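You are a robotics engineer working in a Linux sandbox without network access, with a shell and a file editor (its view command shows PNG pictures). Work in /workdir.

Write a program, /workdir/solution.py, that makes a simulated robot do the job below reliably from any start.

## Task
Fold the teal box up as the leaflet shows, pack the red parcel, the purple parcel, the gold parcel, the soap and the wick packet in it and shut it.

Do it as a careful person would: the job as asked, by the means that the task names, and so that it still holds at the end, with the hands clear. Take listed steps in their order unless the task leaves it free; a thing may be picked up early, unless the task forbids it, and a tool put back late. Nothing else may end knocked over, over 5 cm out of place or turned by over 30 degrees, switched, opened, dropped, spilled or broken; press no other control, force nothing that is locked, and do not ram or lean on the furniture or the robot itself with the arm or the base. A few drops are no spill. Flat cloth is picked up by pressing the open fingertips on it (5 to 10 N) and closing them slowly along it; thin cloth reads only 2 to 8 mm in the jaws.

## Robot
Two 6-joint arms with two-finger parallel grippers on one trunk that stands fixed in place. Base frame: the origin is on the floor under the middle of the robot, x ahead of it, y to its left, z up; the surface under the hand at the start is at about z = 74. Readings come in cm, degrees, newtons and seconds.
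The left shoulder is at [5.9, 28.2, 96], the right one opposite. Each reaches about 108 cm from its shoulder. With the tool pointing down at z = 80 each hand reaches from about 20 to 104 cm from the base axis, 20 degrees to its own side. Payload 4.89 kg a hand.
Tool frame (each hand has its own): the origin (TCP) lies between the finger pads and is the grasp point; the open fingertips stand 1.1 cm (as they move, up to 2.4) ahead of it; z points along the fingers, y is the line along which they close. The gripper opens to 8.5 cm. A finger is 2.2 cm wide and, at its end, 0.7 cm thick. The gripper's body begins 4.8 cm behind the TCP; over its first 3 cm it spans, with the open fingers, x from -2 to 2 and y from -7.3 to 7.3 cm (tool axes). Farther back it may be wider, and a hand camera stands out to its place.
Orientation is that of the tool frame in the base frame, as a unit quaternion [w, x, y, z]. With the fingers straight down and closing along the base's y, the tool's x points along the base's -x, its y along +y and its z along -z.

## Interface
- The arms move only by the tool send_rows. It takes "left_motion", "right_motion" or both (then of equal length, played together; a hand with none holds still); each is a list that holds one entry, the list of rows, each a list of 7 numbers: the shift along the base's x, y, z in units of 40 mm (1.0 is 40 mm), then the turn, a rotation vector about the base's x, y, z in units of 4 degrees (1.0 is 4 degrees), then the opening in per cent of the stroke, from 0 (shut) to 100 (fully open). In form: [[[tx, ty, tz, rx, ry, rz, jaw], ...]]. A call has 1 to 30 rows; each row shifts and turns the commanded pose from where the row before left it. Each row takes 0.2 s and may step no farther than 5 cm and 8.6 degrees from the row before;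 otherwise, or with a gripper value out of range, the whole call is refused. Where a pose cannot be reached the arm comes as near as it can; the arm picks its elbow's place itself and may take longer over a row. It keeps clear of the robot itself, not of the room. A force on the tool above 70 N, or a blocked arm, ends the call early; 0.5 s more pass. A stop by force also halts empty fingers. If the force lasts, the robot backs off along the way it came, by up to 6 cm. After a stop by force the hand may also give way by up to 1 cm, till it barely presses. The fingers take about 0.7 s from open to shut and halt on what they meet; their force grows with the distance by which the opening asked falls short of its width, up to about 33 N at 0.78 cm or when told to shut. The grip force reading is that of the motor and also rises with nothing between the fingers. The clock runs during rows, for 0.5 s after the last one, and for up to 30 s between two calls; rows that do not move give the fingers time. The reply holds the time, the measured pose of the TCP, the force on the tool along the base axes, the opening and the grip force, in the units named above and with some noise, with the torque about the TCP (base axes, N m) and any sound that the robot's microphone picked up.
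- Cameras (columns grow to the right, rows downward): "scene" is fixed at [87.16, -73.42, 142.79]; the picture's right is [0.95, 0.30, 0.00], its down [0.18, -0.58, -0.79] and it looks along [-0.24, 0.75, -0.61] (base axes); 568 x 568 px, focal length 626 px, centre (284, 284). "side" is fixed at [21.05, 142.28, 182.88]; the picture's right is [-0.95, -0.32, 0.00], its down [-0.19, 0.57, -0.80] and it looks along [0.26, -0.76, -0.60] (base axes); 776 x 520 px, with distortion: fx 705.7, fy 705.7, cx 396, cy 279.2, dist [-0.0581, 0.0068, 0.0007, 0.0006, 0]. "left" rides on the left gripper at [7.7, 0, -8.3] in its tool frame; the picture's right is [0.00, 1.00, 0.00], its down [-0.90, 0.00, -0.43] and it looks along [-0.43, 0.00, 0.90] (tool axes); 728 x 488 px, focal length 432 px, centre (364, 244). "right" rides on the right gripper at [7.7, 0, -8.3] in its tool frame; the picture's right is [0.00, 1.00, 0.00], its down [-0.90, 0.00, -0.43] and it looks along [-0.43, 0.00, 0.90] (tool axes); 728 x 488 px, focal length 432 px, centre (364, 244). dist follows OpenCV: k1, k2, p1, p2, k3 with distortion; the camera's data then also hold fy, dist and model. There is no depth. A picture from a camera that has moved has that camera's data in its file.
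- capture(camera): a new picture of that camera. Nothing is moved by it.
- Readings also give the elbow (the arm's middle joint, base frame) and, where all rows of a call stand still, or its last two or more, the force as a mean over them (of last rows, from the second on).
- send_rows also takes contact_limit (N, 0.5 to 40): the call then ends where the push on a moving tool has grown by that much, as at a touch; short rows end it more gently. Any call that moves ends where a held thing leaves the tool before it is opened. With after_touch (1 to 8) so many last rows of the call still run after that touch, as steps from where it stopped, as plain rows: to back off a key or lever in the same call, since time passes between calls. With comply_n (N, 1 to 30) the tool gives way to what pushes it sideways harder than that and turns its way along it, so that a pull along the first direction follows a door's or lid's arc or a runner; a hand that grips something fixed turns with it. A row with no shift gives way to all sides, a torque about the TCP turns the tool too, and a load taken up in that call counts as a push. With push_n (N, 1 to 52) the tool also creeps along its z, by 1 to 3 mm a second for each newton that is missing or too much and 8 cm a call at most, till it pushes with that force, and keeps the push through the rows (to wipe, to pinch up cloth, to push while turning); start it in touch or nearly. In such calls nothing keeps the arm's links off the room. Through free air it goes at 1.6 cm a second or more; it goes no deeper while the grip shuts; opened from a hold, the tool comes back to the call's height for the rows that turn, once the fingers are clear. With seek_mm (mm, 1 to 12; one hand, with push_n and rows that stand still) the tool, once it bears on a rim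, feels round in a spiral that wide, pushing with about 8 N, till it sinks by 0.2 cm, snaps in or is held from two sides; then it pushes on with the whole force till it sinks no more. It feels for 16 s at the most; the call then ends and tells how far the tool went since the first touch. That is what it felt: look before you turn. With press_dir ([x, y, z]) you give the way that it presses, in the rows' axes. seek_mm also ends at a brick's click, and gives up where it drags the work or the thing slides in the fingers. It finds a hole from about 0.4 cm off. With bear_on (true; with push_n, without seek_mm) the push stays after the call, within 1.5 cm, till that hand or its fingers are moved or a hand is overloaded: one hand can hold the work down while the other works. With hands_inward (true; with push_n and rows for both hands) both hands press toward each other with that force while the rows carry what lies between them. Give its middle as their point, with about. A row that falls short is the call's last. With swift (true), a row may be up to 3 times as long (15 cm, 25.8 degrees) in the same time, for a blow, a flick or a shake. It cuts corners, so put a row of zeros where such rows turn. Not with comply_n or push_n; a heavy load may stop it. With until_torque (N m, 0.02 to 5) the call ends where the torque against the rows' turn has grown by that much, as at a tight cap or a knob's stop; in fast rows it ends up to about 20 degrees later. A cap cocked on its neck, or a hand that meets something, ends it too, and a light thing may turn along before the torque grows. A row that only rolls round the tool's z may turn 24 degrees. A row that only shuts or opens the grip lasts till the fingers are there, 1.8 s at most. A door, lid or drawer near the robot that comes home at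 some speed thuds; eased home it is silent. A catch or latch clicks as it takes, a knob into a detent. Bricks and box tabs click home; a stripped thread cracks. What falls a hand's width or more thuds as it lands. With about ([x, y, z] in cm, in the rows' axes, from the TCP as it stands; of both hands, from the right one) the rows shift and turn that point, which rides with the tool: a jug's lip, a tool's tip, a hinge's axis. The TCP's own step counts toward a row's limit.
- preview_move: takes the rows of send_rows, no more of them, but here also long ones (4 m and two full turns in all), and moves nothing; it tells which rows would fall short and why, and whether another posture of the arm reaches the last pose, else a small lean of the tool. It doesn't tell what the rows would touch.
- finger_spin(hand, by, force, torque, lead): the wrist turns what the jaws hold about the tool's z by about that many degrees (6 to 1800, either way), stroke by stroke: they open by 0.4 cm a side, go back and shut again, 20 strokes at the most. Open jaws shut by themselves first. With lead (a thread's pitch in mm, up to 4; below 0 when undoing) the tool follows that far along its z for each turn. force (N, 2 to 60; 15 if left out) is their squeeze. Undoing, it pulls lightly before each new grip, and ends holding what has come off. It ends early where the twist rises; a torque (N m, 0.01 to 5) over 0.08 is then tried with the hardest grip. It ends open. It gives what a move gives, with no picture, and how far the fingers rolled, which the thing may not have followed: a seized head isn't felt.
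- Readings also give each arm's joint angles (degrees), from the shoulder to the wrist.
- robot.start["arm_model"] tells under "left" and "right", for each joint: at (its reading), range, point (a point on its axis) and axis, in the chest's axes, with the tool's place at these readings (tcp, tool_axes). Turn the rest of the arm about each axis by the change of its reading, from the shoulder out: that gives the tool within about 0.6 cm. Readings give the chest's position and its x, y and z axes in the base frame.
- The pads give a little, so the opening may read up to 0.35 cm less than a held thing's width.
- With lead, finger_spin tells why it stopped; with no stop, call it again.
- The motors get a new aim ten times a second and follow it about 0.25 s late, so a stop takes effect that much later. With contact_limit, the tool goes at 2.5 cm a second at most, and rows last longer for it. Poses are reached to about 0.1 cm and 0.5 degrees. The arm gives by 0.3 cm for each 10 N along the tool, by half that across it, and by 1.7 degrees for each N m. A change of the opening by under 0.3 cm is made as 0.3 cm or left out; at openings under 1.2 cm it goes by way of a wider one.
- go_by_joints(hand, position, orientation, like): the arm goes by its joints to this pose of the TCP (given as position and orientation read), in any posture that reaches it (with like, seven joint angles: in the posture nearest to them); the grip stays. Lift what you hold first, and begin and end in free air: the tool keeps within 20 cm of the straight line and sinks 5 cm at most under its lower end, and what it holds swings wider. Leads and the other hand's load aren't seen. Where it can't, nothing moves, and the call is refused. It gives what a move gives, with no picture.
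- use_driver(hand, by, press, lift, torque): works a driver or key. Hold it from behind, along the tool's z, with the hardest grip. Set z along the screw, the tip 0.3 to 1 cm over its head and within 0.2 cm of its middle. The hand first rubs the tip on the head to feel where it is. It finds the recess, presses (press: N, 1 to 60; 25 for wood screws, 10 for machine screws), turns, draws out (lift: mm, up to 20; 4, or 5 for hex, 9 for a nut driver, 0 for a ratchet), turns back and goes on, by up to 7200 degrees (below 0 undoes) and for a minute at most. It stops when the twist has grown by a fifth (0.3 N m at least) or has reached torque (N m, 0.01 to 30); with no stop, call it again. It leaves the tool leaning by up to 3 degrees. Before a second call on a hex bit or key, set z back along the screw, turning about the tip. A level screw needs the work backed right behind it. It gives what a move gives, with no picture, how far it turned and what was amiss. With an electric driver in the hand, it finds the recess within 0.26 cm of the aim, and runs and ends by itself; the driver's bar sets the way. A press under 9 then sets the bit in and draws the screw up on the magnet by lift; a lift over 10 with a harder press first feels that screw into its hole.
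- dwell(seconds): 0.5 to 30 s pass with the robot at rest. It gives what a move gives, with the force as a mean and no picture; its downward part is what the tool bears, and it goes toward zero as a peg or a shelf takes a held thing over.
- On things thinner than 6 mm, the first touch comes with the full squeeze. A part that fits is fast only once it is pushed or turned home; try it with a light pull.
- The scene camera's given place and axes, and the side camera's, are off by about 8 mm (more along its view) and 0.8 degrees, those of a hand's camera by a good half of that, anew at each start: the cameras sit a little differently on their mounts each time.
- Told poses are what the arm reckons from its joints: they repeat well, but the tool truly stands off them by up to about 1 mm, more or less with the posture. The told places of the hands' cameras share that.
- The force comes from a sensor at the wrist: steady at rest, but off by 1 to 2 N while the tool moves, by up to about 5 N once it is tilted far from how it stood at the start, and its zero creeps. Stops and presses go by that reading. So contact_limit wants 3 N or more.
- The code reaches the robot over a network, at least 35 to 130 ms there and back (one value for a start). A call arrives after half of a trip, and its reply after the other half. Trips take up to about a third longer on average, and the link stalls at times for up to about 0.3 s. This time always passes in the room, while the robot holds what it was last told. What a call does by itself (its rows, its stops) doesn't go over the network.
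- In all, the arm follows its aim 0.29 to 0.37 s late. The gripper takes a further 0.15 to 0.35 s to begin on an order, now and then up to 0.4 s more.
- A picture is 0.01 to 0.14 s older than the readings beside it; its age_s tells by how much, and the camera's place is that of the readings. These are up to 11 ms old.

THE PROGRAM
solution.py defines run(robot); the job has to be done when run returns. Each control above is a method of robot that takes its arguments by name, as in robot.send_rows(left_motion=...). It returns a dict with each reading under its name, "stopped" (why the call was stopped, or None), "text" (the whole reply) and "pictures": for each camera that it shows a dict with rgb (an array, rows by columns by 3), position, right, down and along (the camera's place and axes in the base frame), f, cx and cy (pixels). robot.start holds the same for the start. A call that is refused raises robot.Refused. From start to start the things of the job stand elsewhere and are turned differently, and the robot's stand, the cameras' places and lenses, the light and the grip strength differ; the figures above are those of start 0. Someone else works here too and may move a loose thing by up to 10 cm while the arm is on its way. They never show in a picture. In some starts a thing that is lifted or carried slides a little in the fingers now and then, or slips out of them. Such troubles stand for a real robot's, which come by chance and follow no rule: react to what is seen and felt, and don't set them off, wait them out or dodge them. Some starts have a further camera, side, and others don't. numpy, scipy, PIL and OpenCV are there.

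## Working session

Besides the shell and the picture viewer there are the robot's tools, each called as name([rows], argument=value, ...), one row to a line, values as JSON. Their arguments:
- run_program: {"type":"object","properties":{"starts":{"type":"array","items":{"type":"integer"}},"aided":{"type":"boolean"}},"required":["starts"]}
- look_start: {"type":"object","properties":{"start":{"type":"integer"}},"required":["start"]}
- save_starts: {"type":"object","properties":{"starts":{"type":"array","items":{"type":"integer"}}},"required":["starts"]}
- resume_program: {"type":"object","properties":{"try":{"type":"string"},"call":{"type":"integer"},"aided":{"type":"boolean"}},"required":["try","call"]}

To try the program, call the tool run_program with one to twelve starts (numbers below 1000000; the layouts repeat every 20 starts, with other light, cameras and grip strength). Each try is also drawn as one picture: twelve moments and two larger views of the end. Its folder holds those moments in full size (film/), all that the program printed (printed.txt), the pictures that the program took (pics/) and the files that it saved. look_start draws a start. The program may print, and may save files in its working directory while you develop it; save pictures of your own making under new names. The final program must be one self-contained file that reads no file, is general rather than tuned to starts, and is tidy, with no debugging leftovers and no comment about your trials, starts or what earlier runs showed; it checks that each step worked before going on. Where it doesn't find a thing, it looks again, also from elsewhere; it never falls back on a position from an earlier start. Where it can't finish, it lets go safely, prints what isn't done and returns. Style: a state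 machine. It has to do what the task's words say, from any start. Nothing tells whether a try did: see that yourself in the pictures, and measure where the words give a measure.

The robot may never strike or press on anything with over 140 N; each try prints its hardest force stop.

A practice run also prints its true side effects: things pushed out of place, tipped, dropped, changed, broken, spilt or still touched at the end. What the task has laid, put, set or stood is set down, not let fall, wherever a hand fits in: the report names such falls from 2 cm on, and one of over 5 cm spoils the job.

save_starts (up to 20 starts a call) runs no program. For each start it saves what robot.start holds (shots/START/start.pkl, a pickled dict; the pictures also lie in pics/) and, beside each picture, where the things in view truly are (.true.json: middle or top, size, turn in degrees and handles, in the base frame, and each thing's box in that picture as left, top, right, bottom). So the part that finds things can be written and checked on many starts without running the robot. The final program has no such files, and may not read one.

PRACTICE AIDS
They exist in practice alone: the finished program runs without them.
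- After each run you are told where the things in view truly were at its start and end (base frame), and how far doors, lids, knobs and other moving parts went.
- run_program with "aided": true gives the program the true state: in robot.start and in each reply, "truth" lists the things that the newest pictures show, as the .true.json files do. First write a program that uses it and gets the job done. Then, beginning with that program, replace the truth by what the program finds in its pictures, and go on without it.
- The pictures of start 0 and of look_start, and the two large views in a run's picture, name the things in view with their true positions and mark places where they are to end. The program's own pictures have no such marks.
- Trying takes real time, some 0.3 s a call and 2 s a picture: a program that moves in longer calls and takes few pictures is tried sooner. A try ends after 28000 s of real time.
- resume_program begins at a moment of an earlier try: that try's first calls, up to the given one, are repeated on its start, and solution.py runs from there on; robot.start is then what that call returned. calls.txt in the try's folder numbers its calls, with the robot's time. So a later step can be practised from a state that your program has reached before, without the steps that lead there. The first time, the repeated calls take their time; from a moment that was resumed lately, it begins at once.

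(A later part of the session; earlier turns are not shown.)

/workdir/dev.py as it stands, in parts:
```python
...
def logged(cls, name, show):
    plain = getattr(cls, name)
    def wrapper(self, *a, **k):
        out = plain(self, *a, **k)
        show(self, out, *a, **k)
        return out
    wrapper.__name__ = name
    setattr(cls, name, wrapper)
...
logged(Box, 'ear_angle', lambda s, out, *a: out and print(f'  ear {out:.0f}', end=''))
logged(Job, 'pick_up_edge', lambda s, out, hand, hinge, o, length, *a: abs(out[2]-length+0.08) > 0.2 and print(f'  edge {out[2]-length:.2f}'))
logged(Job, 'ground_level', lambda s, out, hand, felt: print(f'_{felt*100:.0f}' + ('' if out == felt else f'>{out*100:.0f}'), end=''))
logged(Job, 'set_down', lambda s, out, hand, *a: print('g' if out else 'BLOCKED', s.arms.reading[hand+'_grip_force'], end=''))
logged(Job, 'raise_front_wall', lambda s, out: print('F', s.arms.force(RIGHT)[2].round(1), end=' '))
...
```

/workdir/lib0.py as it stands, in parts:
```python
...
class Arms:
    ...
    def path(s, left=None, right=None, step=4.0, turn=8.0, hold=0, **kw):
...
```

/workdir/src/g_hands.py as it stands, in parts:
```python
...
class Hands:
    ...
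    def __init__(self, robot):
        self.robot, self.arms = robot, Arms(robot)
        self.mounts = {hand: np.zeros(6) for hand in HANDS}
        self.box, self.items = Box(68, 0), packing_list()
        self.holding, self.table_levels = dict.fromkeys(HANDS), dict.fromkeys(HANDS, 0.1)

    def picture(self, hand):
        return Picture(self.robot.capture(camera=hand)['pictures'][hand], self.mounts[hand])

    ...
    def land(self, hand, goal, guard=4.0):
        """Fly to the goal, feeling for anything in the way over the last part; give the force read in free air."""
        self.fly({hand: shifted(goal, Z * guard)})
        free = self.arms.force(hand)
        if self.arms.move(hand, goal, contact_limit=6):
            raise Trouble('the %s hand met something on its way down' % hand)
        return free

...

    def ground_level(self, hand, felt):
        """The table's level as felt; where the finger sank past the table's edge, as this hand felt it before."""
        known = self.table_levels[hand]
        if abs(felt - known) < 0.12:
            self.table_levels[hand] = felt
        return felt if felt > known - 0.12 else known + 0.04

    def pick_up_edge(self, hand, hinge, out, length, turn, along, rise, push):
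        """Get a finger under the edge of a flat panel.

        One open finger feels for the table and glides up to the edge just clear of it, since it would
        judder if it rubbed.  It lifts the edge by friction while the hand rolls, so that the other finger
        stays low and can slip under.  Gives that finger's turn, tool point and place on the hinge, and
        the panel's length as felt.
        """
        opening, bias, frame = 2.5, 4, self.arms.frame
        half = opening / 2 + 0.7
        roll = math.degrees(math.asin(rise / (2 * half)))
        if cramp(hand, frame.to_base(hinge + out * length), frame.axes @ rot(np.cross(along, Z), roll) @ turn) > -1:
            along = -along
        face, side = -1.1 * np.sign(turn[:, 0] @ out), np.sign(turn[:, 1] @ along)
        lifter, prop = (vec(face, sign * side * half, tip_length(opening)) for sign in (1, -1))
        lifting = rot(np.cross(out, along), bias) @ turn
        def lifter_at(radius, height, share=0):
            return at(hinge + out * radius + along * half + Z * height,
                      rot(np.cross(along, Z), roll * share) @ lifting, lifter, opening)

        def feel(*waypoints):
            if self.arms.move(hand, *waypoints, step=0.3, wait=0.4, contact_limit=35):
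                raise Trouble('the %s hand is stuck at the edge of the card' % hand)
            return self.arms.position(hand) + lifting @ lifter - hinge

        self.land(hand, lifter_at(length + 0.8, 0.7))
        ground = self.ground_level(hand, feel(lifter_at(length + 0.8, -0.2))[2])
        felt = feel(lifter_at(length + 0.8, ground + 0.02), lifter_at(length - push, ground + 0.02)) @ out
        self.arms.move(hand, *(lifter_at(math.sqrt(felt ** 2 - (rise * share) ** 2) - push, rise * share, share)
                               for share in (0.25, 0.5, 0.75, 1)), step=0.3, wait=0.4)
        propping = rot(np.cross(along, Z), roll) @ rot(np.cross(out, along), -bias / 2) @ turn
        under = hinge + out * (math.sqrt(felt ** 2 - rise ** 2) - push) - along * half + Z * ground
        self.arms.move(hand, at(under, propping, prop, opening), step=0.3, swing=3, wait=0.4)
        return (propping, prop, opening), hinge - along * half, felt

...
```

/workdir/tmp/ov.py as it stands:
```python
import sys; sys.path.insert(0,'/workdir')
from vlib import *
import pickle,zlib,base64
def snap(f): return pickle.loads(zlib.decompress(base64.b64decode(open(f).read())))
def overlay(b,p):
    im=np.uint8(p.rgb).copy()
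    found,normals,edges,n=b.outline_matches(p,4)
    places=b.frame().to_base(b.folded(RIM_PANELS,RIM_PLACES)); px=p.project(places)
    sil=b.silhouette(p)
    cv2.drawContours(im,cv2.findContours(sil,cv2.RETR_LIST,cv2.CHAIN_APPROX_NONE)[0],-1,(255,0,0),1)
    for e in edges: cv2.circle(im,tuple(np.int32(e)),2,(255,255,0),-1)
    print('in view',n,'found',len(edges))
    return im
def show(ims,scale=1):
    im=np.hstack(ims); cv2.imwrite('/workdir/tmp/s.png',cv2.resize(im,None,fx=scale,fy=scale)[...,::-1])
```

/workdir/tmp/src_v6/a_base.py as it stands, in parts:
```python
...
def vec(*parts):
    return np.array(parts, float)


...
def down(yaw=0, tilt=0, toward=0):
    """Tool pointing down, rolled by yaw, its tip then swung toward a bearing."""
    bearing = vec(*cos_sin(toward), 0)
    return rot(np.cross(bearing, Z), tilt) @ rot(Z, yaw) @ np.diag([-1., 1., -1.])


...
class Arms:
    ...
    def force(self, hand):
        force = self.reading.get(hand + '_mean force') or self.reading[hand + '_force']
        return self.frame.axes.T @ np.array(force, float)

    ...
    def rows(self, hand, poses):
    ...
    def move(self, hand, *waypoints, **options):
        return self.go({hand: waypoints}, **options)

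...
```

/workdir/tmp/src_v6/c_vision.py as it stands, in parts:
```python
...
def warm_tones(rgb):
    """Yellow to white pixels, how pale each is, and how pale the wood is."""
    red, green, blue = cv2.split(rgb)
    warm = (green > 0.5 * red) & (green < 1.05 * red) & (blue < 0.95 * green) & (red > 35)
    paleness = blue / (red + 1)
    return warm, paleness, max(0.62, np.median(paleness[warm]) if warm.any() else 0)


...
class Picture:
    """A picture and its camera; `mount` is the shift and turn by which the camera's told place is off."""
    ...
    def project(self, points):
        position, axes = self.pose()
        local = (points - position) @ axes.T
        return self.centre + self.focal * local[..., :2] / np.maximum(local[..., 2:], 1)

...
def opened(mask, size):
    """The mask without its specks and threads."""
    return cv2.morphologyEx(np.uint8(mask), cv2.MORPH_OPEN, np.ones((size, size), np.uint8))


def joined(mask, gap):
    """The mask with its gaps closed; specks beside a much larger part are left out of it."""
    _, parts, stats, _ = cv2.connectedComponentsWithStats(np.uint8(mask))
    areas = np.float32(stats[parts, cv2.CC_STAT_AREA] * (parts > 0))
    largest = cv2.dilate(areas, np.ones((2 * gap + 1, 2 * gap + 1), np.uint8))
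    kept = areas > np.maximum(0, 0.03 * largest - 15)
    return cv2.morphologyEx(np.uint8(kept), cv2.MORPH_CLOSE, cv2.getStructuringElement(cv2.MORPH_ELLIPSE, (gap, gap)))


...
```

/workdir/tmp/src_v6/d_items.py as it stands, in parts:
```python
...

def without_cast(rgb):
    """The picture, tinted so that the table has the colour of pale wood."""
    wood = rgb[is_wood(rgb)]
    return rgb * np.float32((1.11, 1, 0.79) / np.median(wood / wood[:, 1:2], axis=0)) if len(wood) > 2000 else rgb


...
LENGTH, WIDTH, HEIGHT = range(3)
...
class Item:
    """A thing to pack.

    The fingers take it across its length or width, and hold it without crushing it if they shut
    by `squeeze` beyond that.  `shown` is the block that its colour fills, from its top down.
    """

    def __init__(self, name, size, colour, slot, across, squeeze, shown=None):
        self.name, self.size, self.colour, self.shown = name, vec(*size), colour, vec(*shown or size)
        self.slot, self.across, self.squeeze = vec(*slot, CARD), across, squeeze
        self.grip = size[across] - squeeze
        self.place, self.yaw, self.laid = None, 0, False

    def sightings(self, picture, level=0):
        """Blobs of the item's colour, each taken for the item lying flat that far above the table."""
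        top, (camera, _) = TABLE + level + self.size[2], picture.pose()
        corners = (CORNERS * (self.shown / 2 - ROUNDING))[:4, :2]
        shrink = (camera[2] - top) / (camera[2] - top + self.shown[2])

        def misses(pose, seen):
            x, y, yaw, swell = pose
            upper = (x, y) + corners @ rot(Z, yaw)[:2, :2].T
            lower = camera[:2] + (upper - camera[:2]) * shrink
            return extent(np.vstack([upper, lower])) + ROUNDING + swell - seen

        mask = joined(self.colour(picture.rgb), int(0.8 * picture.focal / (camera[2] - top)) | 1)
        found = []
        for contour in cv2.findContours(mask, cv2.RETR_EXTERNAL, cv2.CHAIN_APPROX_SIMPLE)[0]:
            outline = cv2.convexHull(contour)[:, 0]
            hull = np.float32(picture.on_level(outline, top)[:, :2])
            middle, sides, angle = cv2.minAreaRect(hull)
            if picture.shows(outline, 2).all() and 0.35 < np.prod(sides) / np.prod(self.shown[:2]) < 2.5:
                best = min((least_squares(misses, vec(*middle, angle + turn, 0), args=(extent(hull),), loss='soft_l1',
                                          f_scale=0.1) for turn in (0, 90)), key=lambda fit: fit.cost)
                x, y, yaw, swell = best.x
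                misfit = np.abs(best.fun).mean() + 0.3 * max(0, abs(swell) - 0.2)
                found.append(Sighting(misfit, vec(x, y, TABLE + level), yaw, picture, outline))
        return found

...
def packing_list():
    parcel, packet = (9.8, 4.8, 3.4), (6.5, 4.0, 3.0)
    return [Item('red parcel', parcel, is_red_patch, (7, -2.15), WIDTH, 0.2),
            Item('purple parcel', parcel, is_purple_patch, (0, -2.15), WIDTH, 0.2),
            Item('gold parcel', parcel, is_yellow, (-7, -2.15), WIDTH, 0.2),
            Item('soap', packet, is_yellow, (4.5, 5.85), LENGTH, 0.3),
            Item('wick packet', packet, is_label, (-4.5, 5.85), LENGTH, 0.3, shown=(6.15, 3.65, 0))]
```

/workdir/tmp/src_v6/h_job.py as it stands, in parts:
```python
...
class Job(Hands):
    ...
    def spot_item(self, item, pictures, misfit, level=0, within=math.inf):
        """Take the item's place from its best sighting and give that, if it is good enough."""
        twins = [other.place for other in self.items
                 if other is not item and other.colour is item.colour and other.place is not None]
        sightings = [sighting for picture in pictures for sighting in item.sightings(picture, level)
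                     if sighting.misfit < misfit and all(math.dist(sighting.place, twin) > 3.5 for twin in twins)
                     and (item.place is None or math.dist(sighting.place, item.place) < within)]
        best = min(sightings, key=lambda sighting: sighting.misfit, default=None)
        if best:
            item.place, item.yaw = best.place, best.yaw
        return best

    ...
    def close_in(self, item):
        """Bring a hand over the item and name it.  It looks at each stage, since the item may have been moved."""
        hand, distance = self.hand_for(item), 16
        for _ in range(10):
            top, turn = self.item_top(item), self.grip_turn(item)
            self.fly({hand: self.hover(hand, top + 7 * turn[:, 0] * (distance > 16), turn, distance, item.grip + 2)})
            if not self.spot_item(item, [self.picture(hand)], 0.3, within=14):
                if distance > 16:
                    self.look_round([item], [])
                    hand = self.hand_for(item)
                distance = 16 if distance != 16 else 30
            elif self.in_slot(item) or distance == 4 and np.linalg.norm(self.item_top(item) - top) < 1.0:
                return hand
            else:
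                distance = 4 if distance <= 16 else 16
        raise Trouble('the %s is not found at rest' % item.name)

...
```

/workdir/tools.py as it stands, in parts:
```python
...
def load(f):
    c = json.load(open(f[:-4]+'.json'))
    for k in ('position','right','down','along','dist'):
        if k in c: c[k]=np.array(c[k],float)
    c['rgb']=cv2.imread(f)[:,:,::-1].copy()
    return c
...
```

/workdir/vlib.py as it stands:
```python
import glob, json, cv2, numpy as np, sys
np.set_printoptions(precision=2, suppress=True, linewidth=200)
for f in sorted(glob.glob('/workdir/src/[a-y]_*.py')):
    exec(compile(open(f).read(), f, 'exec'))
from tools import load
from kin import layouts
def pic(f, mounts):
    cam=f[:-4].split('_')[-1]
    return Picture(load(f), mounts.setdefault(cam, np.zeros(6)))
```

```bash
cd /workdir && ls runs/084_start182/pics/*_right.png | tail -50 | xargs -n1 basename | tr '\n' ' '; cat tools.py; cat tmp/reg.py
```

```text
191_right.png 201_right.png 204_right.png 206_right.png 209_right.png 211_right.png 214_right.png 216_right.png 226_right.png 229_right.png 232_right.png 234_right.png 244_right.png 247_right.png 266_right.png 269_right.png 271_right.png 274_right.png 277_right.png 279_right.png 282_right.png 286_right.png 288_right.png 291_right.png 294_right.png 296_right.png 299_right.png 302_right.png 304_right.png 308_right.png 315_right.png 318_right.png 320_right.png 322_right.png 324_right.png 335_right.png 338_right.png 340_right.png 342_right.png 344_right.png 357_right.png 360_right.png 362_right.png 364_right.png 366_right.png 376_right.png 379_right.png 381_right.png 383_right.png 385_right.png import numpy as np, cv2, json, glob, sys
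def load(f):
    c = json.load(open(f[:-4]+'.json'))
    for k in ('position','right','down','along','dist'):
        if k in c: c[k]=np.array(c[k],float)
    c['rgb']=cv2.imread(f)[:,:,::-1].copy()
    return c
def project(c,P):
    d=P-c['position']; z=d@c['along']; x=d@c['right']/z; y=d@c['down']/z
    if 'dist' in c:
        k1,k2,p1,p2,k3=c['dist']; r2=x*x+y*y; g=1+k1*r2+k2*r2**2+k3*r2**3
        x,y=x*g+2*p1*x*y+p2*(r2+2*x*x), y*g+p1*(r2+2*y*y)+2*p2*x*y
    return np.stack([c['cx']+c['f']*x, c['cy']+c.get('fy',c['f'])*y],-1)
def ortho(c,o,yaw,ur,vr,z,res=0.05):
    u=np.arange(ur[0],ur[1],res); v=np.arange(vr[1],vr[0],-res)
    U,V=np.meshgrid(u,v); a=np.radians(yaw)
    P=np.stack([o[0]+U*np.cos(a)-V*np.sin(a),o[1]+U*np.sin(a)+V*np.cos(a),np.full_like(U,z)],-1)
    q=project(c,P).astype(np.float32)-0.5
    return cv2.remap(c['rgb'],q[...,0],q[...,1],cv2.INTER_CUBIC)
def grid(im,ur,vr,res,step=2):
    im=im.copy()
    for u in np.arange(np.ceil(ur[0]/step)*step,ur[1],step):
        x=int(round((u-ur[0])/res)); im[:12,x]=255; cv2.putText(im,str(int(u)),(x+2,24),0,0.4,(255,0,0),1)
    for v in np.arange(np.ceil(vr[0]/step)*step,vr[1],step):
        y=min(im.shape[0]-1,int(round((vr[1]-v)/res))); im[y,:12]=255; cv2.putText(im,str(int(v)),(14,y+4),0,0.4,(255,0,0),1)
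    return im
def sheet(files,out,cols=2,scale=1.0,size=None):
    ims=[cv2.imread(f) for f in files]
    H=max(i.shape[0] for i in ims); W=max(i.shape[1] for i in ims)
    t=[]
    for f,i in zip(files,ims):
        p=np.zeros((H,W,3),np.uint8); p[:i.shape[0],:i.shape[1]]=i
        p=cv2.resize(p,None,fx=scale,fy=scale,interpolation=cv2.INTER_AREA if scale<1 else cv2.INTER_CUBIC)
        cv2.putText(p,f.split('/')[-1][:-4],(4,16),0,0.55,(0,0,255),2); t.append(p)
    while len(t)%cols: t.append(np.zeros_like(t[0]))
    cv2.imwrite(out,np.vstack([np.hstack(t[i:i+cols]) for i in range(0,len(t),cols)]))
if __name__=='__main__':
    # tools.py run cols scale pattern...
    run=sorted(glob.glob(f'runs/{sys.argv[1]}*'))[-1] if sys.argv[1]!='last' else sorted(glob.glob('runs/*'))[-1]
    fs=[]
    for p in sys.argv[4:]: fs+=sorted(f for f in glob.glob(f'{run}/pics/{p}.png') if '/000_' not in f)
    print(run,[f.split('/')[-1] for f in fs])
    sheet(fs,'tmp/s.png',int(sys.argv[2]),float(sys.argv[3]))
"""reg.py ITEMS [gr gb bright]: item sightings on stored cases, under a further colour cast"""
import sys; sys.path.insert(0,'/workdir/tmp')
from ov import *
from multiprocessing import Pool
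import os
import vlib
if os.environ.get('X'): exec(open(os.environ['X']).read(), vars(vlib))
packing_list=vlib.packing_list
cases=[c for c in pickle.load(open('tmp/cases.pkl','rb')) if str(c[2]) in sys.argv[1]]
G=np.array([float(sys.argv[2]),1,float(sys.argv[3])])*float(sys.argv[4]) if sys.argv[2:] else np.ones(3)
def one(c):
    fs,mounts,k,level,place,kind=c; it=packing_list()[k]; good,bad=[],[]
    for f in fs:
        d=load(f); d['rgb']=np.clip(d['rgb']*G,0,255); p=Picture(d,mounts[f[:-4].split('_')[-1]])
        for m,pl,y,*_ in it.sightings(p,level):
            e=np.linalg.norm((pl-place)[:2])
            if e<(1.0 if kind=='slot' else 2): good.append(m)
            elif kind=='survey' or e<14: bad.append(m)
    return min(good,default=9),min(bad,default=9)
with Pool(os.cpu_count()) as P: R=P.map(one,cases)
for k in sorted(set(c[2] for c in cases)):
    out=packing_list()[k].name[:4]
    for kind in ('survey','far','near','slot'):
        r=np.array([x for x,c in zip(R,cases) if c[2]==k and c[5]==kind]); lim=0.2 if kind=='survey' else 0.3
        out+=f' | {kind} n{len(r)} miss{np.sum(r[:,0]>lim)} p90 {np.percentile(r[:,0],90):.2f} wrong{np.sum((r[:,1]<r[:,0])&(r[:,1]<0.45))} bad{r[:,1].min():.2f}'
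    print(out)
if os.environ.get('V'):
    for x,c in zip(R,cases):
        if x[0]>(0.2 if c[5]=='survey' else 0.25) or x[1]<0.3: print(c[2],c[5],c[0][0][5:],np.round(x,2))
if os.environ.get('S'):
    tiles=[]
    for x,c in zip(R,cases):
        fs,mounts,k,level,place,kind=c; it=packing_list()[k]
        if (x[1]<0.47 and kind=='survey') or (x[0]>0.3 and kind!='survey'):
            for f in fs:
                d=load(f); d['rgb']=np.clip(d['rgb']*G,0,255); p=Picture(d,mounts[f[:-4].split('_')[-1]])
                spots=[(m,pl) for m,pl,y,*_ in it.sightings(p,level) if m<0.47 and np.linalg.norm((pl-place)[:2])>2] if kind=='survey' else [(x[0],place)]
                for m,pl in spots:
                    u,v=np.int32(p.project(pl+Z*3)); im=np.uint8(p.rgb); mk=im.copy(); mk[it.colour(p.rgb)]=(0,255,0)
                    t=np.vstack([np.pad(i,((110,110),(110,110),(0,0)))[max(0,v):max(0,v)+220,max(0,u):max(0,u)+220] for i in (im,mk)])
                    t=cv2.resize(t,(180,360)); cv2.putText(t,f'{it.name[:4]} {m:.2f} {f.split("/")[1][9:]}',(2,14),0,0.5,(255,255,0),1); tiles.append(t); print(f,it.name,round(m,2),pl)
    if tiles: cv2.imwrite('tmp/s.png',np.hstack(tiles[:9])[...,::-1])
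```

```bash
cd /workdir && cat tmp/ov.py; cat > tmp/show.py <<'EOF'
"""show.py RUN ITEM SCALE names..: picture + colour mask + sightings"""
import sys; sys.path.insert(0,'/workdir')
from vlib import *
run, k, scale = sys.argv[1], int(sys.argv[2]), float(sys.argv[3]); it = packing_list()[k]; rows = []
for n in sys.argv[4:]:
    p = Picture(load(f'runs/{run}/pics/{n}.png'), np.zeros(6)); im = np.uint8(p.rgb); mk = im.copy(); m = it.colour(p.rgb) > 0; mk[m] = (0, 255, 0)
    S = it.sightings(p)
    for s in S: cv2.polylines(mk, [np.int32(s.outline)], True, (255, 0, 0), 2)
    warm, pale, wood = warm_tones(p.rgb)
    print(n, f'wood {wood:.2f}', [(round(s.misfit, 2), s.place[:2].round(1).tolist()) for s in S])
    rows.append(cv2.resize(np.vstack([im, mk]), None, fx=scale, fy=scale, interpolation=cv2.INTER_AREA))
cv2.imwrite('tmp/s.png', np.hstack(rows)[..., ::-1])
EOF
python3 tmp/show.py 084_start182 3 0.55 266_right 269_right 271_right 274_right 277_right 279_right >/tmp/o.txt; cat /tmp/o.txt; python3 tmp/show.py 084_start182 3 0.7 266_right 269_right 271_right
```

```text
import sys; sys.path.insert(0,'/workdir')
from vlib import *
import pickle,zlib,base64
def snap(f): return pickle.loads(zlib.decompress(base64.b64decode(open(f).read())))
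def overlay(b,p):
    im=np.uint8(p.rgb).copy()
    found,normals,edges,n=b.outline_matches(p,4)
    places=b.frame().to_base(b.folded(RIM_PANELS,RIM_PLACES)); px=p.project(places)
    sil=b.silhouette(p)
    cv2.drawContours(im,cv2.findContours(sil,cv2.RETR_LIST,cv2.CHAIN_APPROX_NONE)[0],-1,(255,0,0),1)
    for e in edges: cv2.circle(im,tuple(np.int32(e)),2,(255,255,0),-1)
    print('in view',n,'found',len(edges))
    return im
def show(ims,scale=1):
    im=np.hstack(ims); cv2.imwrite('/workdir/tmp/s.png',cv2.resize(im,None,fx=scale,fy=scale)[...,::-1])
266_right wood 0.71 [(np.float64(0.44), [56.2, -28.9])]
269_right wood 0.69 [(np.float64(0.26), [55.5, -28.1]), (np.float64(0.35), [73.4, -53.3])]
271_right wood 0.72 [(np.float64(0.89), [54.9, -31.1])]
274_right wood 0.74 [(np.float64(0.03), [73.4, -51.7]), (np.float64(0.68), [57.5, -33.3]), (np.float64(0.29), [56.6, -27.4])]
277_right wood 0.69 [(np.float64(0.32), [73.5, -53.2])]
279_right wood 0.72 [(np.float64(0.69), [54.9, -30.5])]
266_right wood 0.71 [(np.float64(0.44), [56.2, -28.9])]
269_right wood 0.69 [(np.float64(0.26), [55.5, -28.1]), (np.float64(0.35), [73.4, -53.3])]
271_right wood 0.72 [(np.float64(0.89), [54.9, -31.1])]
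```

View /workdir/tmp/s.png

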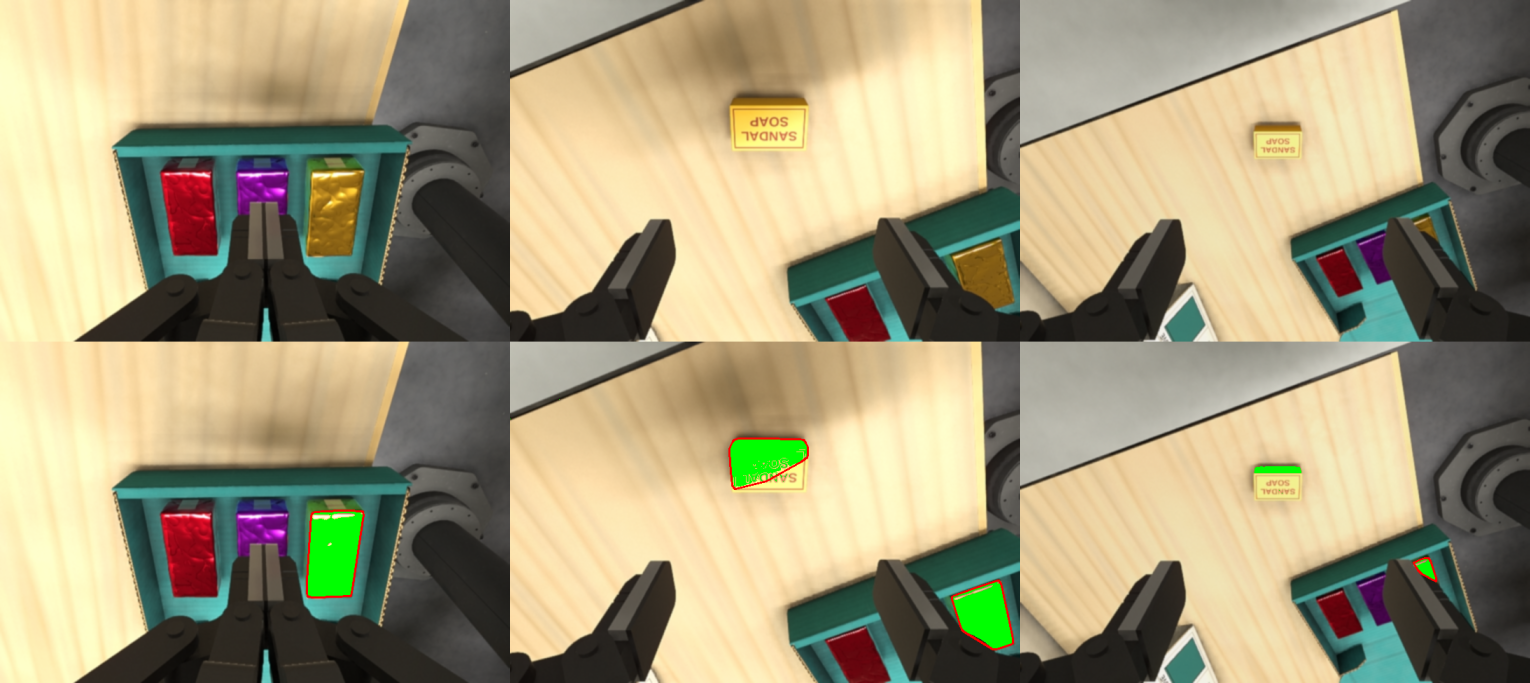

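```bash
cd /workdir && cat > tmp/t.py <<'EOF'
import sys; sys.path.insert(0,'/workdir')
from vlib import *
for n in ('269_right','271_right','274_right','277_right','279_right'):
    p = Picture(load(f'runs/084_start182/pics/{n}.png'), np.zeros(6))
    warm,pale,wood=warm_tones(p.rgb)
    c=np.int32(p.project(vec(73.5,-52.3,77)))
    print(n, 'wood',round(float(wood),2), 'centre',c)
    s=int(p.focal/np.linalg.norm(p.position-vec(73.5,-52.3,77)))
    for dy in (-1.2,0,1.2):
        print('   ', [p.rgb[c[1]+int(dy*s), c[0]+int(dx*s)].astype(int).tolist() for dx in (-6,-4.5,-2.7,0,2.7,4.5,6)])
    print('   pale pct of warm', np.percentile(pale[warm],[0.5,1,2,5,25,50,75,95]))
EOF
python3 tmp/t.py; grep -n "cases.pkl" -l tmp/*.py; ls -la tmp/cases.pkl; python3 -c "
import pickle,collections
c=pickle.load(open('/workdir/tmp/cases.pkl','rb')); print(len(c), collections.Counter(x[0][0].split('/')[1][:3] for x in c)); print(len(set(x[0][0].split('/')[1] for x in c)))"
```

```text
269_right wood 0.69 centre [367 190]
    [[213, 185, 137], [206, 179, 133], [254, 210, 74], [213, 146, 75], [254, 245, 123], [254, 227, 180], [254, 228, 180]]
    [[227, 196, 145], [222, 195, 148], [254, 226, 94], [210, 136, 75], [251, 239, 142], [254, 232, 184], [254, 233, 185]]
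    [[254, 223, 174], [244, 215, 169], [243, 211, 120], [245, 218, 134], [245, 219, 138], [254, 241, 193], [254, 239, 191]]
   pale pct of warm [0.15 0.16 0.25 0.56 0.65 0.69 0.74 0.9 ]
271_right wood 0.72 centre [364 211]
    [[234, 203, 155], [224, 196, 151], [218, 192, 109], [232, 195, 126], [242, 240, 143], [229, 200, 154], [241, 213, 168]]
    [[235, 205, 156], [223, 196, 151], [215, 191, 112], [215, 176, 104], [215, 175, 105], [241, 213, 167], [242, 218, 174]]
    [[240, 213, 167], [233, 206, 160], [225, 186, 106], [229, 212, 130], [230, 212, 131], [242, 217, 171], [243, 228, 183]]
   pale pct of warm [0.47 0.54 0.59 0.65 0.68 0.72 0.89 0.93]
274_right wood 0.74 centre [217 304]
    [[230, 201, 150], [229, 199, 148], [219, 189, 140], [248, 221, 103], [254, 238, 99], [177, 150, 113], [212, 183, 134]]
    [[242, 210, 157], [243, 212, 158], [233, 201, 150], [241, 187, 87], [230, 193, 71], [171, 146, 109], [194, 166, 123]]
    [[242, 209, 154], [244, 212, 157], [238, 206, 153], [248, 225, 99], [177, 138, 36], [188, 160, 118], [204, 176, 131]]
   pale pct of warm [0.23 0.33 0.41 0.6  0.66 0.74 0.93 0.94]
277_right wood 0.69 centre [367 189]
    [[208, 180, 134], [196, 169, 126], [249, 200, 66], [198, 128, 60], [251, 233, 112], [251, 221, 176], [253, 222, 175]]
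    [[215, 185, 137], [208, 183, 138], [249, 215, 85], [203, 138, 69], [252, 238, 137], [251, 225, 179], [252, 226, 179]]
    [[244, 213, 165], [235, 207, 162], [252, 229, 123], [253, 239, 142], [253, 240, 149], [251, 235, 188], [252, 232, 186]]
   pale pct of warm [0.14 0.16 0.23 0.55 0.65 0.69 0.73 0.9 ]
279_right wood 0.72 centre [367 212]
    [[242, 210, 161], [231, 203, 157], [223, 197, 114], [225, 175, 110], [248, 246, 147], [234, 205, 158], [248, 218, 172]]
    [[242, 210, 161], [230, 202, 157], [219, 194, 112], [226, 179, 110], [221, 190, 112], [247, 219, 173], [249, 225, 179]]
    [[247, 220, 173], [239, 210, 164], [239, 202, 114], [237, 198, 113], [236, 198, 115], [249, 225, 178], [249, 234, 188]]
   pale pct of warm [0.45 0.53 0.59 0.65 0.69 0.72 0.9  0.93]
tmp/reg.py
tmp/reg_build.py
tmp/show1.py
tmp/w2.py
-rw-r--r-- 1 agent agent 179334 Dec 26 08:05 tmp/cases.pkl
1015 Counter({'065': 191, '064': 151, '071': 142, '058': 122, '063': 112, '060': 102, '057': 94, '046': 56, '044': 45})
57
```

```bash
cd /workdir && cat tmp/reg_build.py; nproc; time python3 tmp/reg.py 23
```

```text
"""collect (picture file, mount, item index, level, place, kind) cases from finished runs"""
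import sys; sys.path.insert(0,'/workdir/tmp')
from ov import *
cases=[]
for run in sorted(glob.glob('runs/0*')):
    if int(run[5:8])<43 or not glob.glob(run+'/snap_9.txt'): continue
    snaps=sorted(glob.glob(run+'/snap_*.txt'),key=lambda f:int(f.split('_')[-1][:-4])); ds=[snap(s) for s in snaps]
    caps=[int(l.split()[0]) for l in open(run+'/calls.txt') if 'capture' in l]
    fs=sorted((f for f in glob.glob(run+'/pics/*.png') if '/000_' not in f),key=lambda f:int(f.split('/')[-1].split('_')[0]))
    if len(fs)!=len(caps): print('skip',run,len(fs),len(caps)); continue
    names=[i.name for i in packing_list()]
    for k in range(5): cases.append((tuple(fs[:6]),ds[0]['mounts'],k,0,ds[0]['items'][k][0],'survey'))
    for d,e in zip(ds,ds[1:]):
        if d['state']!='pack' or len(e['waiting'])!=len(d['waiting'])-1: continue
        k=names.index(d['waiting'][0]); mine=[f for f,c in zip(fs,caps) if d['n']<c<=e['n'] and 'scene' not in f]
        if len(mine)!=3: continue
        cases+=[((mine[0],),d['mounts'],k,0,d['items'][k][0],'far'),((mine[1],),d['mounts'],k,0,d['items'][k][0],'near'),((mine[2],),d['mounts'],k,CARD,e['items'][k][0],'slot')]
cases.append((('runs/063_start133/pics/280_left.png',),snap('runs/063_start133/snap_9.txt')['mounts'],4,CARD,Frame((65.6,-6.1,74),3.3).to_base(vec(-4.5,6,0)),'slot'))
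pickle.dump(cases,open('tmp/cases.pkl','wb')); print(len(cases))
2
gold | survey n57 miss0 p90 0.07 wrong0 bad0.67 | far n48 miss0 p90 0.05 wrong0 bad9.00 | near n48 miss0 p90 0.06 wrong0 bad9.00 | slot n48 miss0 p90 0.07 wrong0 bad9.00
soap | survey n57 miss0 p90 0.03 wrong0 bad0.25 | far n51 miss2 p90 0.05 wrong2 bad0.03 | near n51 miss2 p90 0.04 wrong2 bad0.03 | slot n51 miss0 p90 0.08 wrong0 bad9.00
real	0m35.078s
user	1m3.744s
sys	0m3.912s
```

```bash
cd /workdir && python3 - <<'EOF'
p='tmp/reg_build.py'
s=open(p).read()
s=s.replace("pickle.dump(cases","""d=snap('runs/084_start182/snap_224.txt')
for n,kind in (('269','far'),('271','far'),('277','far'),('279','far'),('286','far'),('288','far'),('274','near'),('282','near')):
    cases.append(((f'runs/084_start182/pics/{n}_right.png',),d['mounts'],3,0,vec(73.8,-52.6,74),kind))
pickle.dump(cases""").replace("not glob.glob(run+'/snap_9.txt')","not (glob.glob(run+'/snap_9.txt') or glob.glob(run+'/snap_18.txt') or glob.glob(run+'/snap_21.txt')) or run[5:8] in ('082','083')")
open(p,'w').write(s)
EOF
python3 tmp/reg_build.py; cat > tmp/t.py <<'EOF'
import sys; sys.path.insert(0,'/workdir/tmp')
from ov import *
from multiprocessing import Pool
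cases=[c for c in pickle.load(open('tmp/cases.pkl','rb')) if c[2]==3 and c[5] in ('far','near')]
def one(c):
    fs,mounts,k,level,place,kind=c; it=packing_list()[k]
    p=Picture(load(fs[0]),mounts[fs[0][:-4].split('_')[-1]])
    warm,pale,wood=warm_tones(p.rgb); r,g,b=cv2.split(p.rgb); y=b/(g+1)
    px=p.project(place+Z*3); s=p.focal/np.linalg.norm(p.position-place-Z*3)
    Y_,X_=np.indices(p.size); d=np.hypot(X_-px[0],Y_-px[1])/s
    top=d<1.7; ring=(d>6)&(d<14)&p.wood
    if not top.any() or not ring.any(): return None
    wy=np.median(y[p.wood])
    return fs[0][5:],np.percentile(pale[top],90)/wood,np.percentile(pale[ring],0.5)/wood,np.percentile(y[top],90)/wy,np.percentile(y[ring],0.5)/wy,wy,np.median(r[top]),np.median(r[ring])
with Pool(2) as P: R=[r for r in P.map(one,cases) if r]
R.sort(key=lambda r:-r[1])
for r in R[:26]: print(r[0],np.array(r[1:]))
A=np.array([r[1:] for r in R]); print('min',A.min(0)); print('p5',np.percentile(A,5,axis=0)); print('med',np.median(A,0))
EOF
python3 tmp/t.py
```

```text
1391
063_start124/pics/243_right.png [  3.54   0.81   1.28   0.87   0.77  63.22 178.34]
063_start124/pics/241_right.png [  3.05   0.81   1.26   0.88   0.77  25.72 173.99]
064_start149/pics/238_right.png [  1.11   0.69   1.04   0.76   0.78 254.41 219.23]
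064_start149/pics/236_right.png [  1.02   0.73   1.01   0.79   0.78 203.27 218.11]
084_start182/pics/269_right.png [  0.81   0.8    0.79   0.86   0.77 250.38 252.83]
084_start182/pics/271_right.png [  0.81   0.86   0.82   0.93   0.78 237.28 241.51]
084_start182/pics/279_right.png [  0.81   0.87   0.82   0.94   0.78 242.74 247.41]
084_start182/pics/288_right.png [  0.81   0.86   0.82   0.93   0.78 240.05 243.54]
084_start182/pics/286_right.png [  0.8    0.8    0.78   0.86   0.77 250.34 251.56]
084_start182/pics/277_right.png [  0.78   0.8    0.77   0.86   0.77 247.12 245.89]
063_start122/pics/233_right.png [  0.72   0.71   0.75   0.85   0.79 253.59 254.12]
063_start126/pics/225_right.png [  0.66   0.81   0.69   0.89   0.81 252.18 253.24]
071_start162/pics/232_right.png [  0.63   0.81   0.68   0.88   0.82 250.02 248.47]
065_start153/pics/230_right.png [  0.61   0.82   0.65   0.89   0.82 251.09 246.84]
046_start64/pics/262_right.png [  0.59   0.81   0.63   0.9    0.76 251.1  245.71]
065_start154/pics/221_right.png [  0.58   0.83   0.6    0.89   0.77 248.75 252.69]
084_start182/pics/282_right.png [  0.57   0.87   0.61   0.94   0.75 235.73 219.15]
060_start100/pics/247_right.png [  0.57   0.8    0.62   0.88   0.76 250.85 243.92]
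071_start164/pics/225_right.png [  0.57   0.86   0.6    0.9    0.83 242.05 241.04]
084_start182/pics/274_right.png [  0.57   0.81   0.61   0.94   0.75 245.17 238.92]
058_start93/pics/221_right.png [  0.56   0.82   0.65   0.89   0.86 252.73 253.54]
065_start144/pics/256_right.png [  0.55   0.86   0.6    0.91   0.82 239.37 239.49]
065_start156/pics/227_right.png [  0.54   0.82   0.59   0.91   0.77 251.14 249.97]
057_start88/pics/207_right.png [  0.54   0.84   0.59   0.89   0.79 222.98 218.75]
063_start126/pics/227_right.png [  0.53   0.87   0.61   0.9    0.8  186.9  238.45]
084_start186/pics/244_right.png [  0.52   0.86   0.59   0.9    0.84 238.71 219.64]
min [  0.3    0.68   0.45   0.76   0.72  25.72 144.93]
p5 [  0.32   0.73   0.47   0.81   0.75 118.95 159.78]
med [  0.41   0.85   0.55   0.9    0.79 203.07 203.9 ]
```

```bash
cd /workdir && python3 - <<'EOF'
p='src/d_items.py'
s=open(p).read()
s=s.replace('''def without_cast(rgb):''','''def is_washed_yellow(rgb):
    """Yellow that a glare has paled: it still has less blue to its green than the wood."""
    warm, blueness = warm_tones(rgb)[0], rgb[..., 2] / (rgb[..., 1] + 1)
    return opened(warm & (blueness < 0.84 * max(0.7, np.median(blueness[warm]) if warm.any() else 0)), 3)


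def without_cast(rgb):''')
s=s.replace('''    by `squeeze` beyond that.  `shown` is the block that its colour fills, from its top down.''','''    by `squeeze` beyond that.  `shown` is the block that its colours fill, from its top down.''')
s=s.replace('''    def __init__(self, name, size, colour, slot, across, squeeze, shown=None):
        self.name, self.size, self.colour, self.shown = name, vec(*size), colour, vec(*shown or size)''','''    def __init__(self, name, size, colours, slot, across, squeeze, shown=None):
        self.name, self.size, self.colours, self.shown = name, vec(*size), colours, vec(*shown or size)''')
s=s.replace('''        """Blobs of the item's colour, each''','''        """Blobs of the item's colours, each''')
s=s.replace('''        mask = joined(self.colour(picture.rgb), int(0.8 * picture.focal / (camera[2] - top)) | 1)
        found = []
        for contour in cv2.findContours(mask, cv2.RETR_EXTERNAL, cv2.CHAIN_APPROX_SIMPLE)[0]:
''','''        gap, found = int(0.8 * picture.focal / (camera[2] - top)) | 1, []
        for contour in (blob for colour in self.colours for blob in blobs(colour(picture.rgb), gap)):
''')
s=s.replace('''    parcel, packet = (9.8, 4.8, 3.4), (6.5, 4.0, 3.0)
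    return [Item('red parcel', parcel, is_red_patch, (7, -2.15), WIDTH, 0.2),
            Item('purple parcel', parcel, is_purple_patch, (0, -2.15), WIDTH, 0.2),
            Item('gold parcel', parcel, is_yellow, (-7, -2.15), WIDTH, 0.2),
            Item('soap', packet, is_yellow, (4.5, 5.85), LENGTH, 0.3),
            Item('wick packet', packet, is_label, (-4.5, 5.85), LENGTH, 0.3, shown=(6.15, 3.65, 0))]''','''    parcel, packet, yellows = (9.8, 4.8, 3.4), (6.5, 4.0, 3.0), [is_yellow, is_washed_yellow]
    return [Item('red parcel', parcel, [is_red_patch], (7, -2.15), WIDTH, 0.2),
            Item('purple parcel', parcel, [is_purple_patch], (0, -2.15), WIDTH, 0.2),
            Item('gold parcel', parcel, yellows, (-7, -2.15), WIDTH, 0.2),
            Item('soap', packet, yellows, (4.5, 5.85), LENGTH, 0.3),
            Item('wick packet', packet, [is_label], (-4.5, 5.85), LENGTH, 0.3, shown=(6.15, 3.65, 0))]''')
open(p,'w').write(s)

p='src/c_vision.py'
s=open(p).read()
s=s.replace('''def joined(mask, gap):
    """The mask with its gaps closed; specks beside a much larger part are left out of it."""''','''def blobs(mask, gap):
    """Contours of the mask with its gaps closed; specks beside a much larger part are left out."""''')
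s=s.replace('''    kept = areas > np.maximum(0, 0.03 * largest - 15)
    return cv2.morphologyEx(np.uint8(kept), cv2.MORPH_CLOSE, cv2.getStructuringElement(cv2.MORPH_ELLIPSE, (gap, gap)))''','''    kept = np.uint8(areas > np.maximum(0, 0.03 * largest - 15))
    joined = cv2.morphologyEx(kept, cv2.MORPH_CLOSE, cv2.getStructuringElement(cv2.MORPH_ELLIPSE, (gap, gap)))
    return cv2.findContours(joined, cv2.RETR_EXTERNAL, cv2.CHAIN_APPROX_SIMPLE)[0]''')
open(p,'w').write(s)

p='src/h_job.py'
s=open(p).read()
s=s.replace("other.colour is item.colour","other.colours == item.colours")
s=s.replace("distance = 16 if distance != 16 else 30","distance = {4: 16, 16: 30, 30: 4}[distance]")
open(p,'w').write(s)

p='src/g_hands.py'
s=open(p).read()
a=s.index("    def ground_level"); b=s.index("    def pick_up_edge")
s=s[:a]+s[b:]
s=s.replace("self.holding, self.table_levels = dict.fromkeys(HANDS), dict.fromkeys(HANDS, 0.1)","self.holding, self.over_table = dict.fromkeys(HANDS), dict.fromkeys(HANDS, 0.15)")
s=s.replace('''        self.land(hand, lifter_at(length + 0.8, 0.7))
        ground = self.ground_level(hand, feel(lifter_at(length + 0.8, -0.2))[2])
        felt = feel(lifter_at(length + 0.8, ground + 0.02), lifter_at(length - push, ground + 0.02)) @ out
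''','''        free = self.land(hand, lifter_at(length + 0.8, 0.7))
        ground = feel(lifter_at(length + 0.8, -0.25))[2]
        if (self.arms.force(hand) - free)[2] > 2.5:
            self.over_table[hand] = np.clip(ground + 0.04, 0.1, 0.23)
        else:
            ground = self.over_table[hand]
        feel(lifter_at(length + 0.8, ground + 0.02))
        felt = feel(lifter_at(length - push, ground + 0.02)) @ out
''')
s=s.replace('''        One open finger feels for the table and glides up to the edge just clear of it, since it would
        judder if it rubbed.  It lifts the edge by friction while the hand rolls, so that the other finger
        stays low and can slip under.  Gives that finger's turn, tool point and place on the hinge, and
        the panel's length as felt.
''','''        One open finger feels for the table and glides up to the edge just clear of it, since it would
        judder if it rubbed; beyond the table's edge it keeps to the level that it felt before.  It lifts
        the edge by friction while the hand rolls, so that the other finger stays low and can slip under.
        Gives that finger's turn, tool point and place on the hinge, and the panel's length as felt.
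''')
s=s.replace('''        def feel(*waypoints):
            if self.arms.move(hand, *waypoints, step''','''        def feel(waypoint):
            if self.arms.move(hand, waypoint, step''')
open(p,'w').write(s)

p='dev.py'
s=open(p).read()
a=s.index("logged(Job, 'ground_level'"); b=s.index("logged(Job, 'set_down'")
s=s[:a]+s[b:]
s=s.replace("abs(out[2]-length+0.08) > 0.2 and print(f'  edge {out[2]-length:.2f}'))","print(f'_{s.over_table[hand]*100:.0f}', end='') or abs(out[2]-length+0.08) > 0.2 and print(f'  edge {out[2]-length:.2f}'))")
open(p,'w').write(s)
EOF
sed -i 's/m = it.colour(p.rgb) > 0; mk\[m\] = (0, 255, 0)/mk[it.colours[-1](p.rgb) > 0] = (0, 0, 255); mk[it.colours[0](p.rgb) > 0] = (0, 255, 0)/; s/round(s.misfit, 2)/round(float(s.misfit), 2)/' tmp/show.py
sed -i 's/it.colour(p.rgb)/it.colours[-1](p.rgb)>0/' tmp/reg.py
V=1 python3 tmp/reg.py 23; python3 tmp/show.py 084_start182 3 0.5 269_right 271_right 318_right 320_right 322_right 324_right >/tmp/o.txt; cat /tmp/o.txt; python3 tmp/show.py 084_start182 3 0.5 269_right 271_right 320_right 324_right > /dev/null
```

```text
gold | survey n76 miss0 p90 0.05 wrong0 bad0.63 | far n66 miss0 p90 0.04 wrong0 bad9.00 | near n66 miss0 p90 0.05 wrong0 bad9.00 | slot n66 miss0 p90 0.07 wrong0 bad9.00
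soap | survey n76 miss0 p90 0.03 wrong0 bad0.25 | far n75 miss2 p90 0.03 wrong2 bad0.03 | near n71 miss2 p90 0.04 wrong2 bad0.03 | slot n69 miss0 p90 0.09 wrong0 bad9.00
3 survey 046_start60/pics/002_left.png [0.02 0.27]
3 survey 060_start100/pics/002_left.png [0.02 0.25]
3 far 063_start124/pics/241_right.png [9.   0.03]
3 near 063_start124/pics/243_right.png [9.   0.03]
3 survey 064_start140/pics/002_left.png [0.02 0.29]
3 far 064_start149/pics/236_right.png [9.   0.04]
3 near 064_start149/pics/238_right.png [9.   0.03]
3 survey 071_start160/pics/002_left.png [0.02 0.28]
3 survey 084_start180/pics/002_left.png [0.03 0.29]
269_right wood 0.69 [(0.26, [55.5, -28.1]), (0.35, [73.4, -53.3]), (0.25, [55.4, -28.1]), (0.02, [73.3, -52.6])]
271_right wood 0.72 [(0.89, [54.9, -31.1]), (0.83, [54.7, -30.9]), (0.02, [73.0, -52.6])]
318_right wood 0.78 [(0.09, [73.3, -52.2]), (0.04, [73.5, -52.0])]
320_right wood 0.70 [(0.02, [73.6, -52.0]), (0.02, [73.6, -52.0])]
322_right wood 0.73 [(0.03, [73.5, -52.3])]
324_right wood 0.72 [(0.04, [73.4, -52.1]), (0.04, [73.5, -52.1])]
```

View /workdir/tmp/s.png

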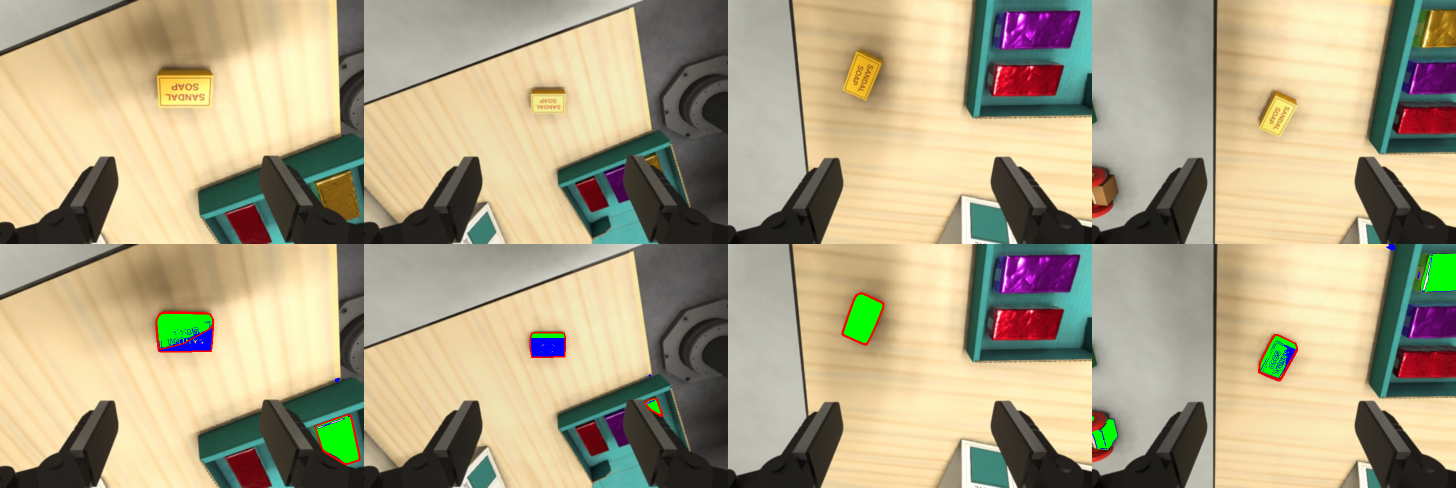

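```bash
cd /workdir && grep -l "\.lie(" tmp/*.py; ls -t tmp/*.py | head -20; grep -c " lie n" runs/*/printed.txt | grep -v ":0"
```

```text
tmp/final_v6.py
tmp/reg.py
tmp/show.py
tmp/t.py
tmp/reg_build.py
tmp/opts.py
tmp/final_v6.py
tmp/x.py
tmp/x1.py
tmp/regbox.py
tmp/lr.py
tmp/cover2.py
tmp/cover.py
tmp/exp4.py
tmp/lie.py
tmp/inject.py
tmp/masks.py
tmp/show1.py
tmp/x2.py
tmp/w2.py
tmp/wb.py
runs/067_start153/printed.txt:3
runs/069_start153/printed.txt:8
runs/070_start153/printed.txt:7
runs/076_start167/printed.txt:1
runs/077_start165/printed.txt:1
runs/084_start182/printed.txt:5
runs/084_start197/printed.txt:1
```

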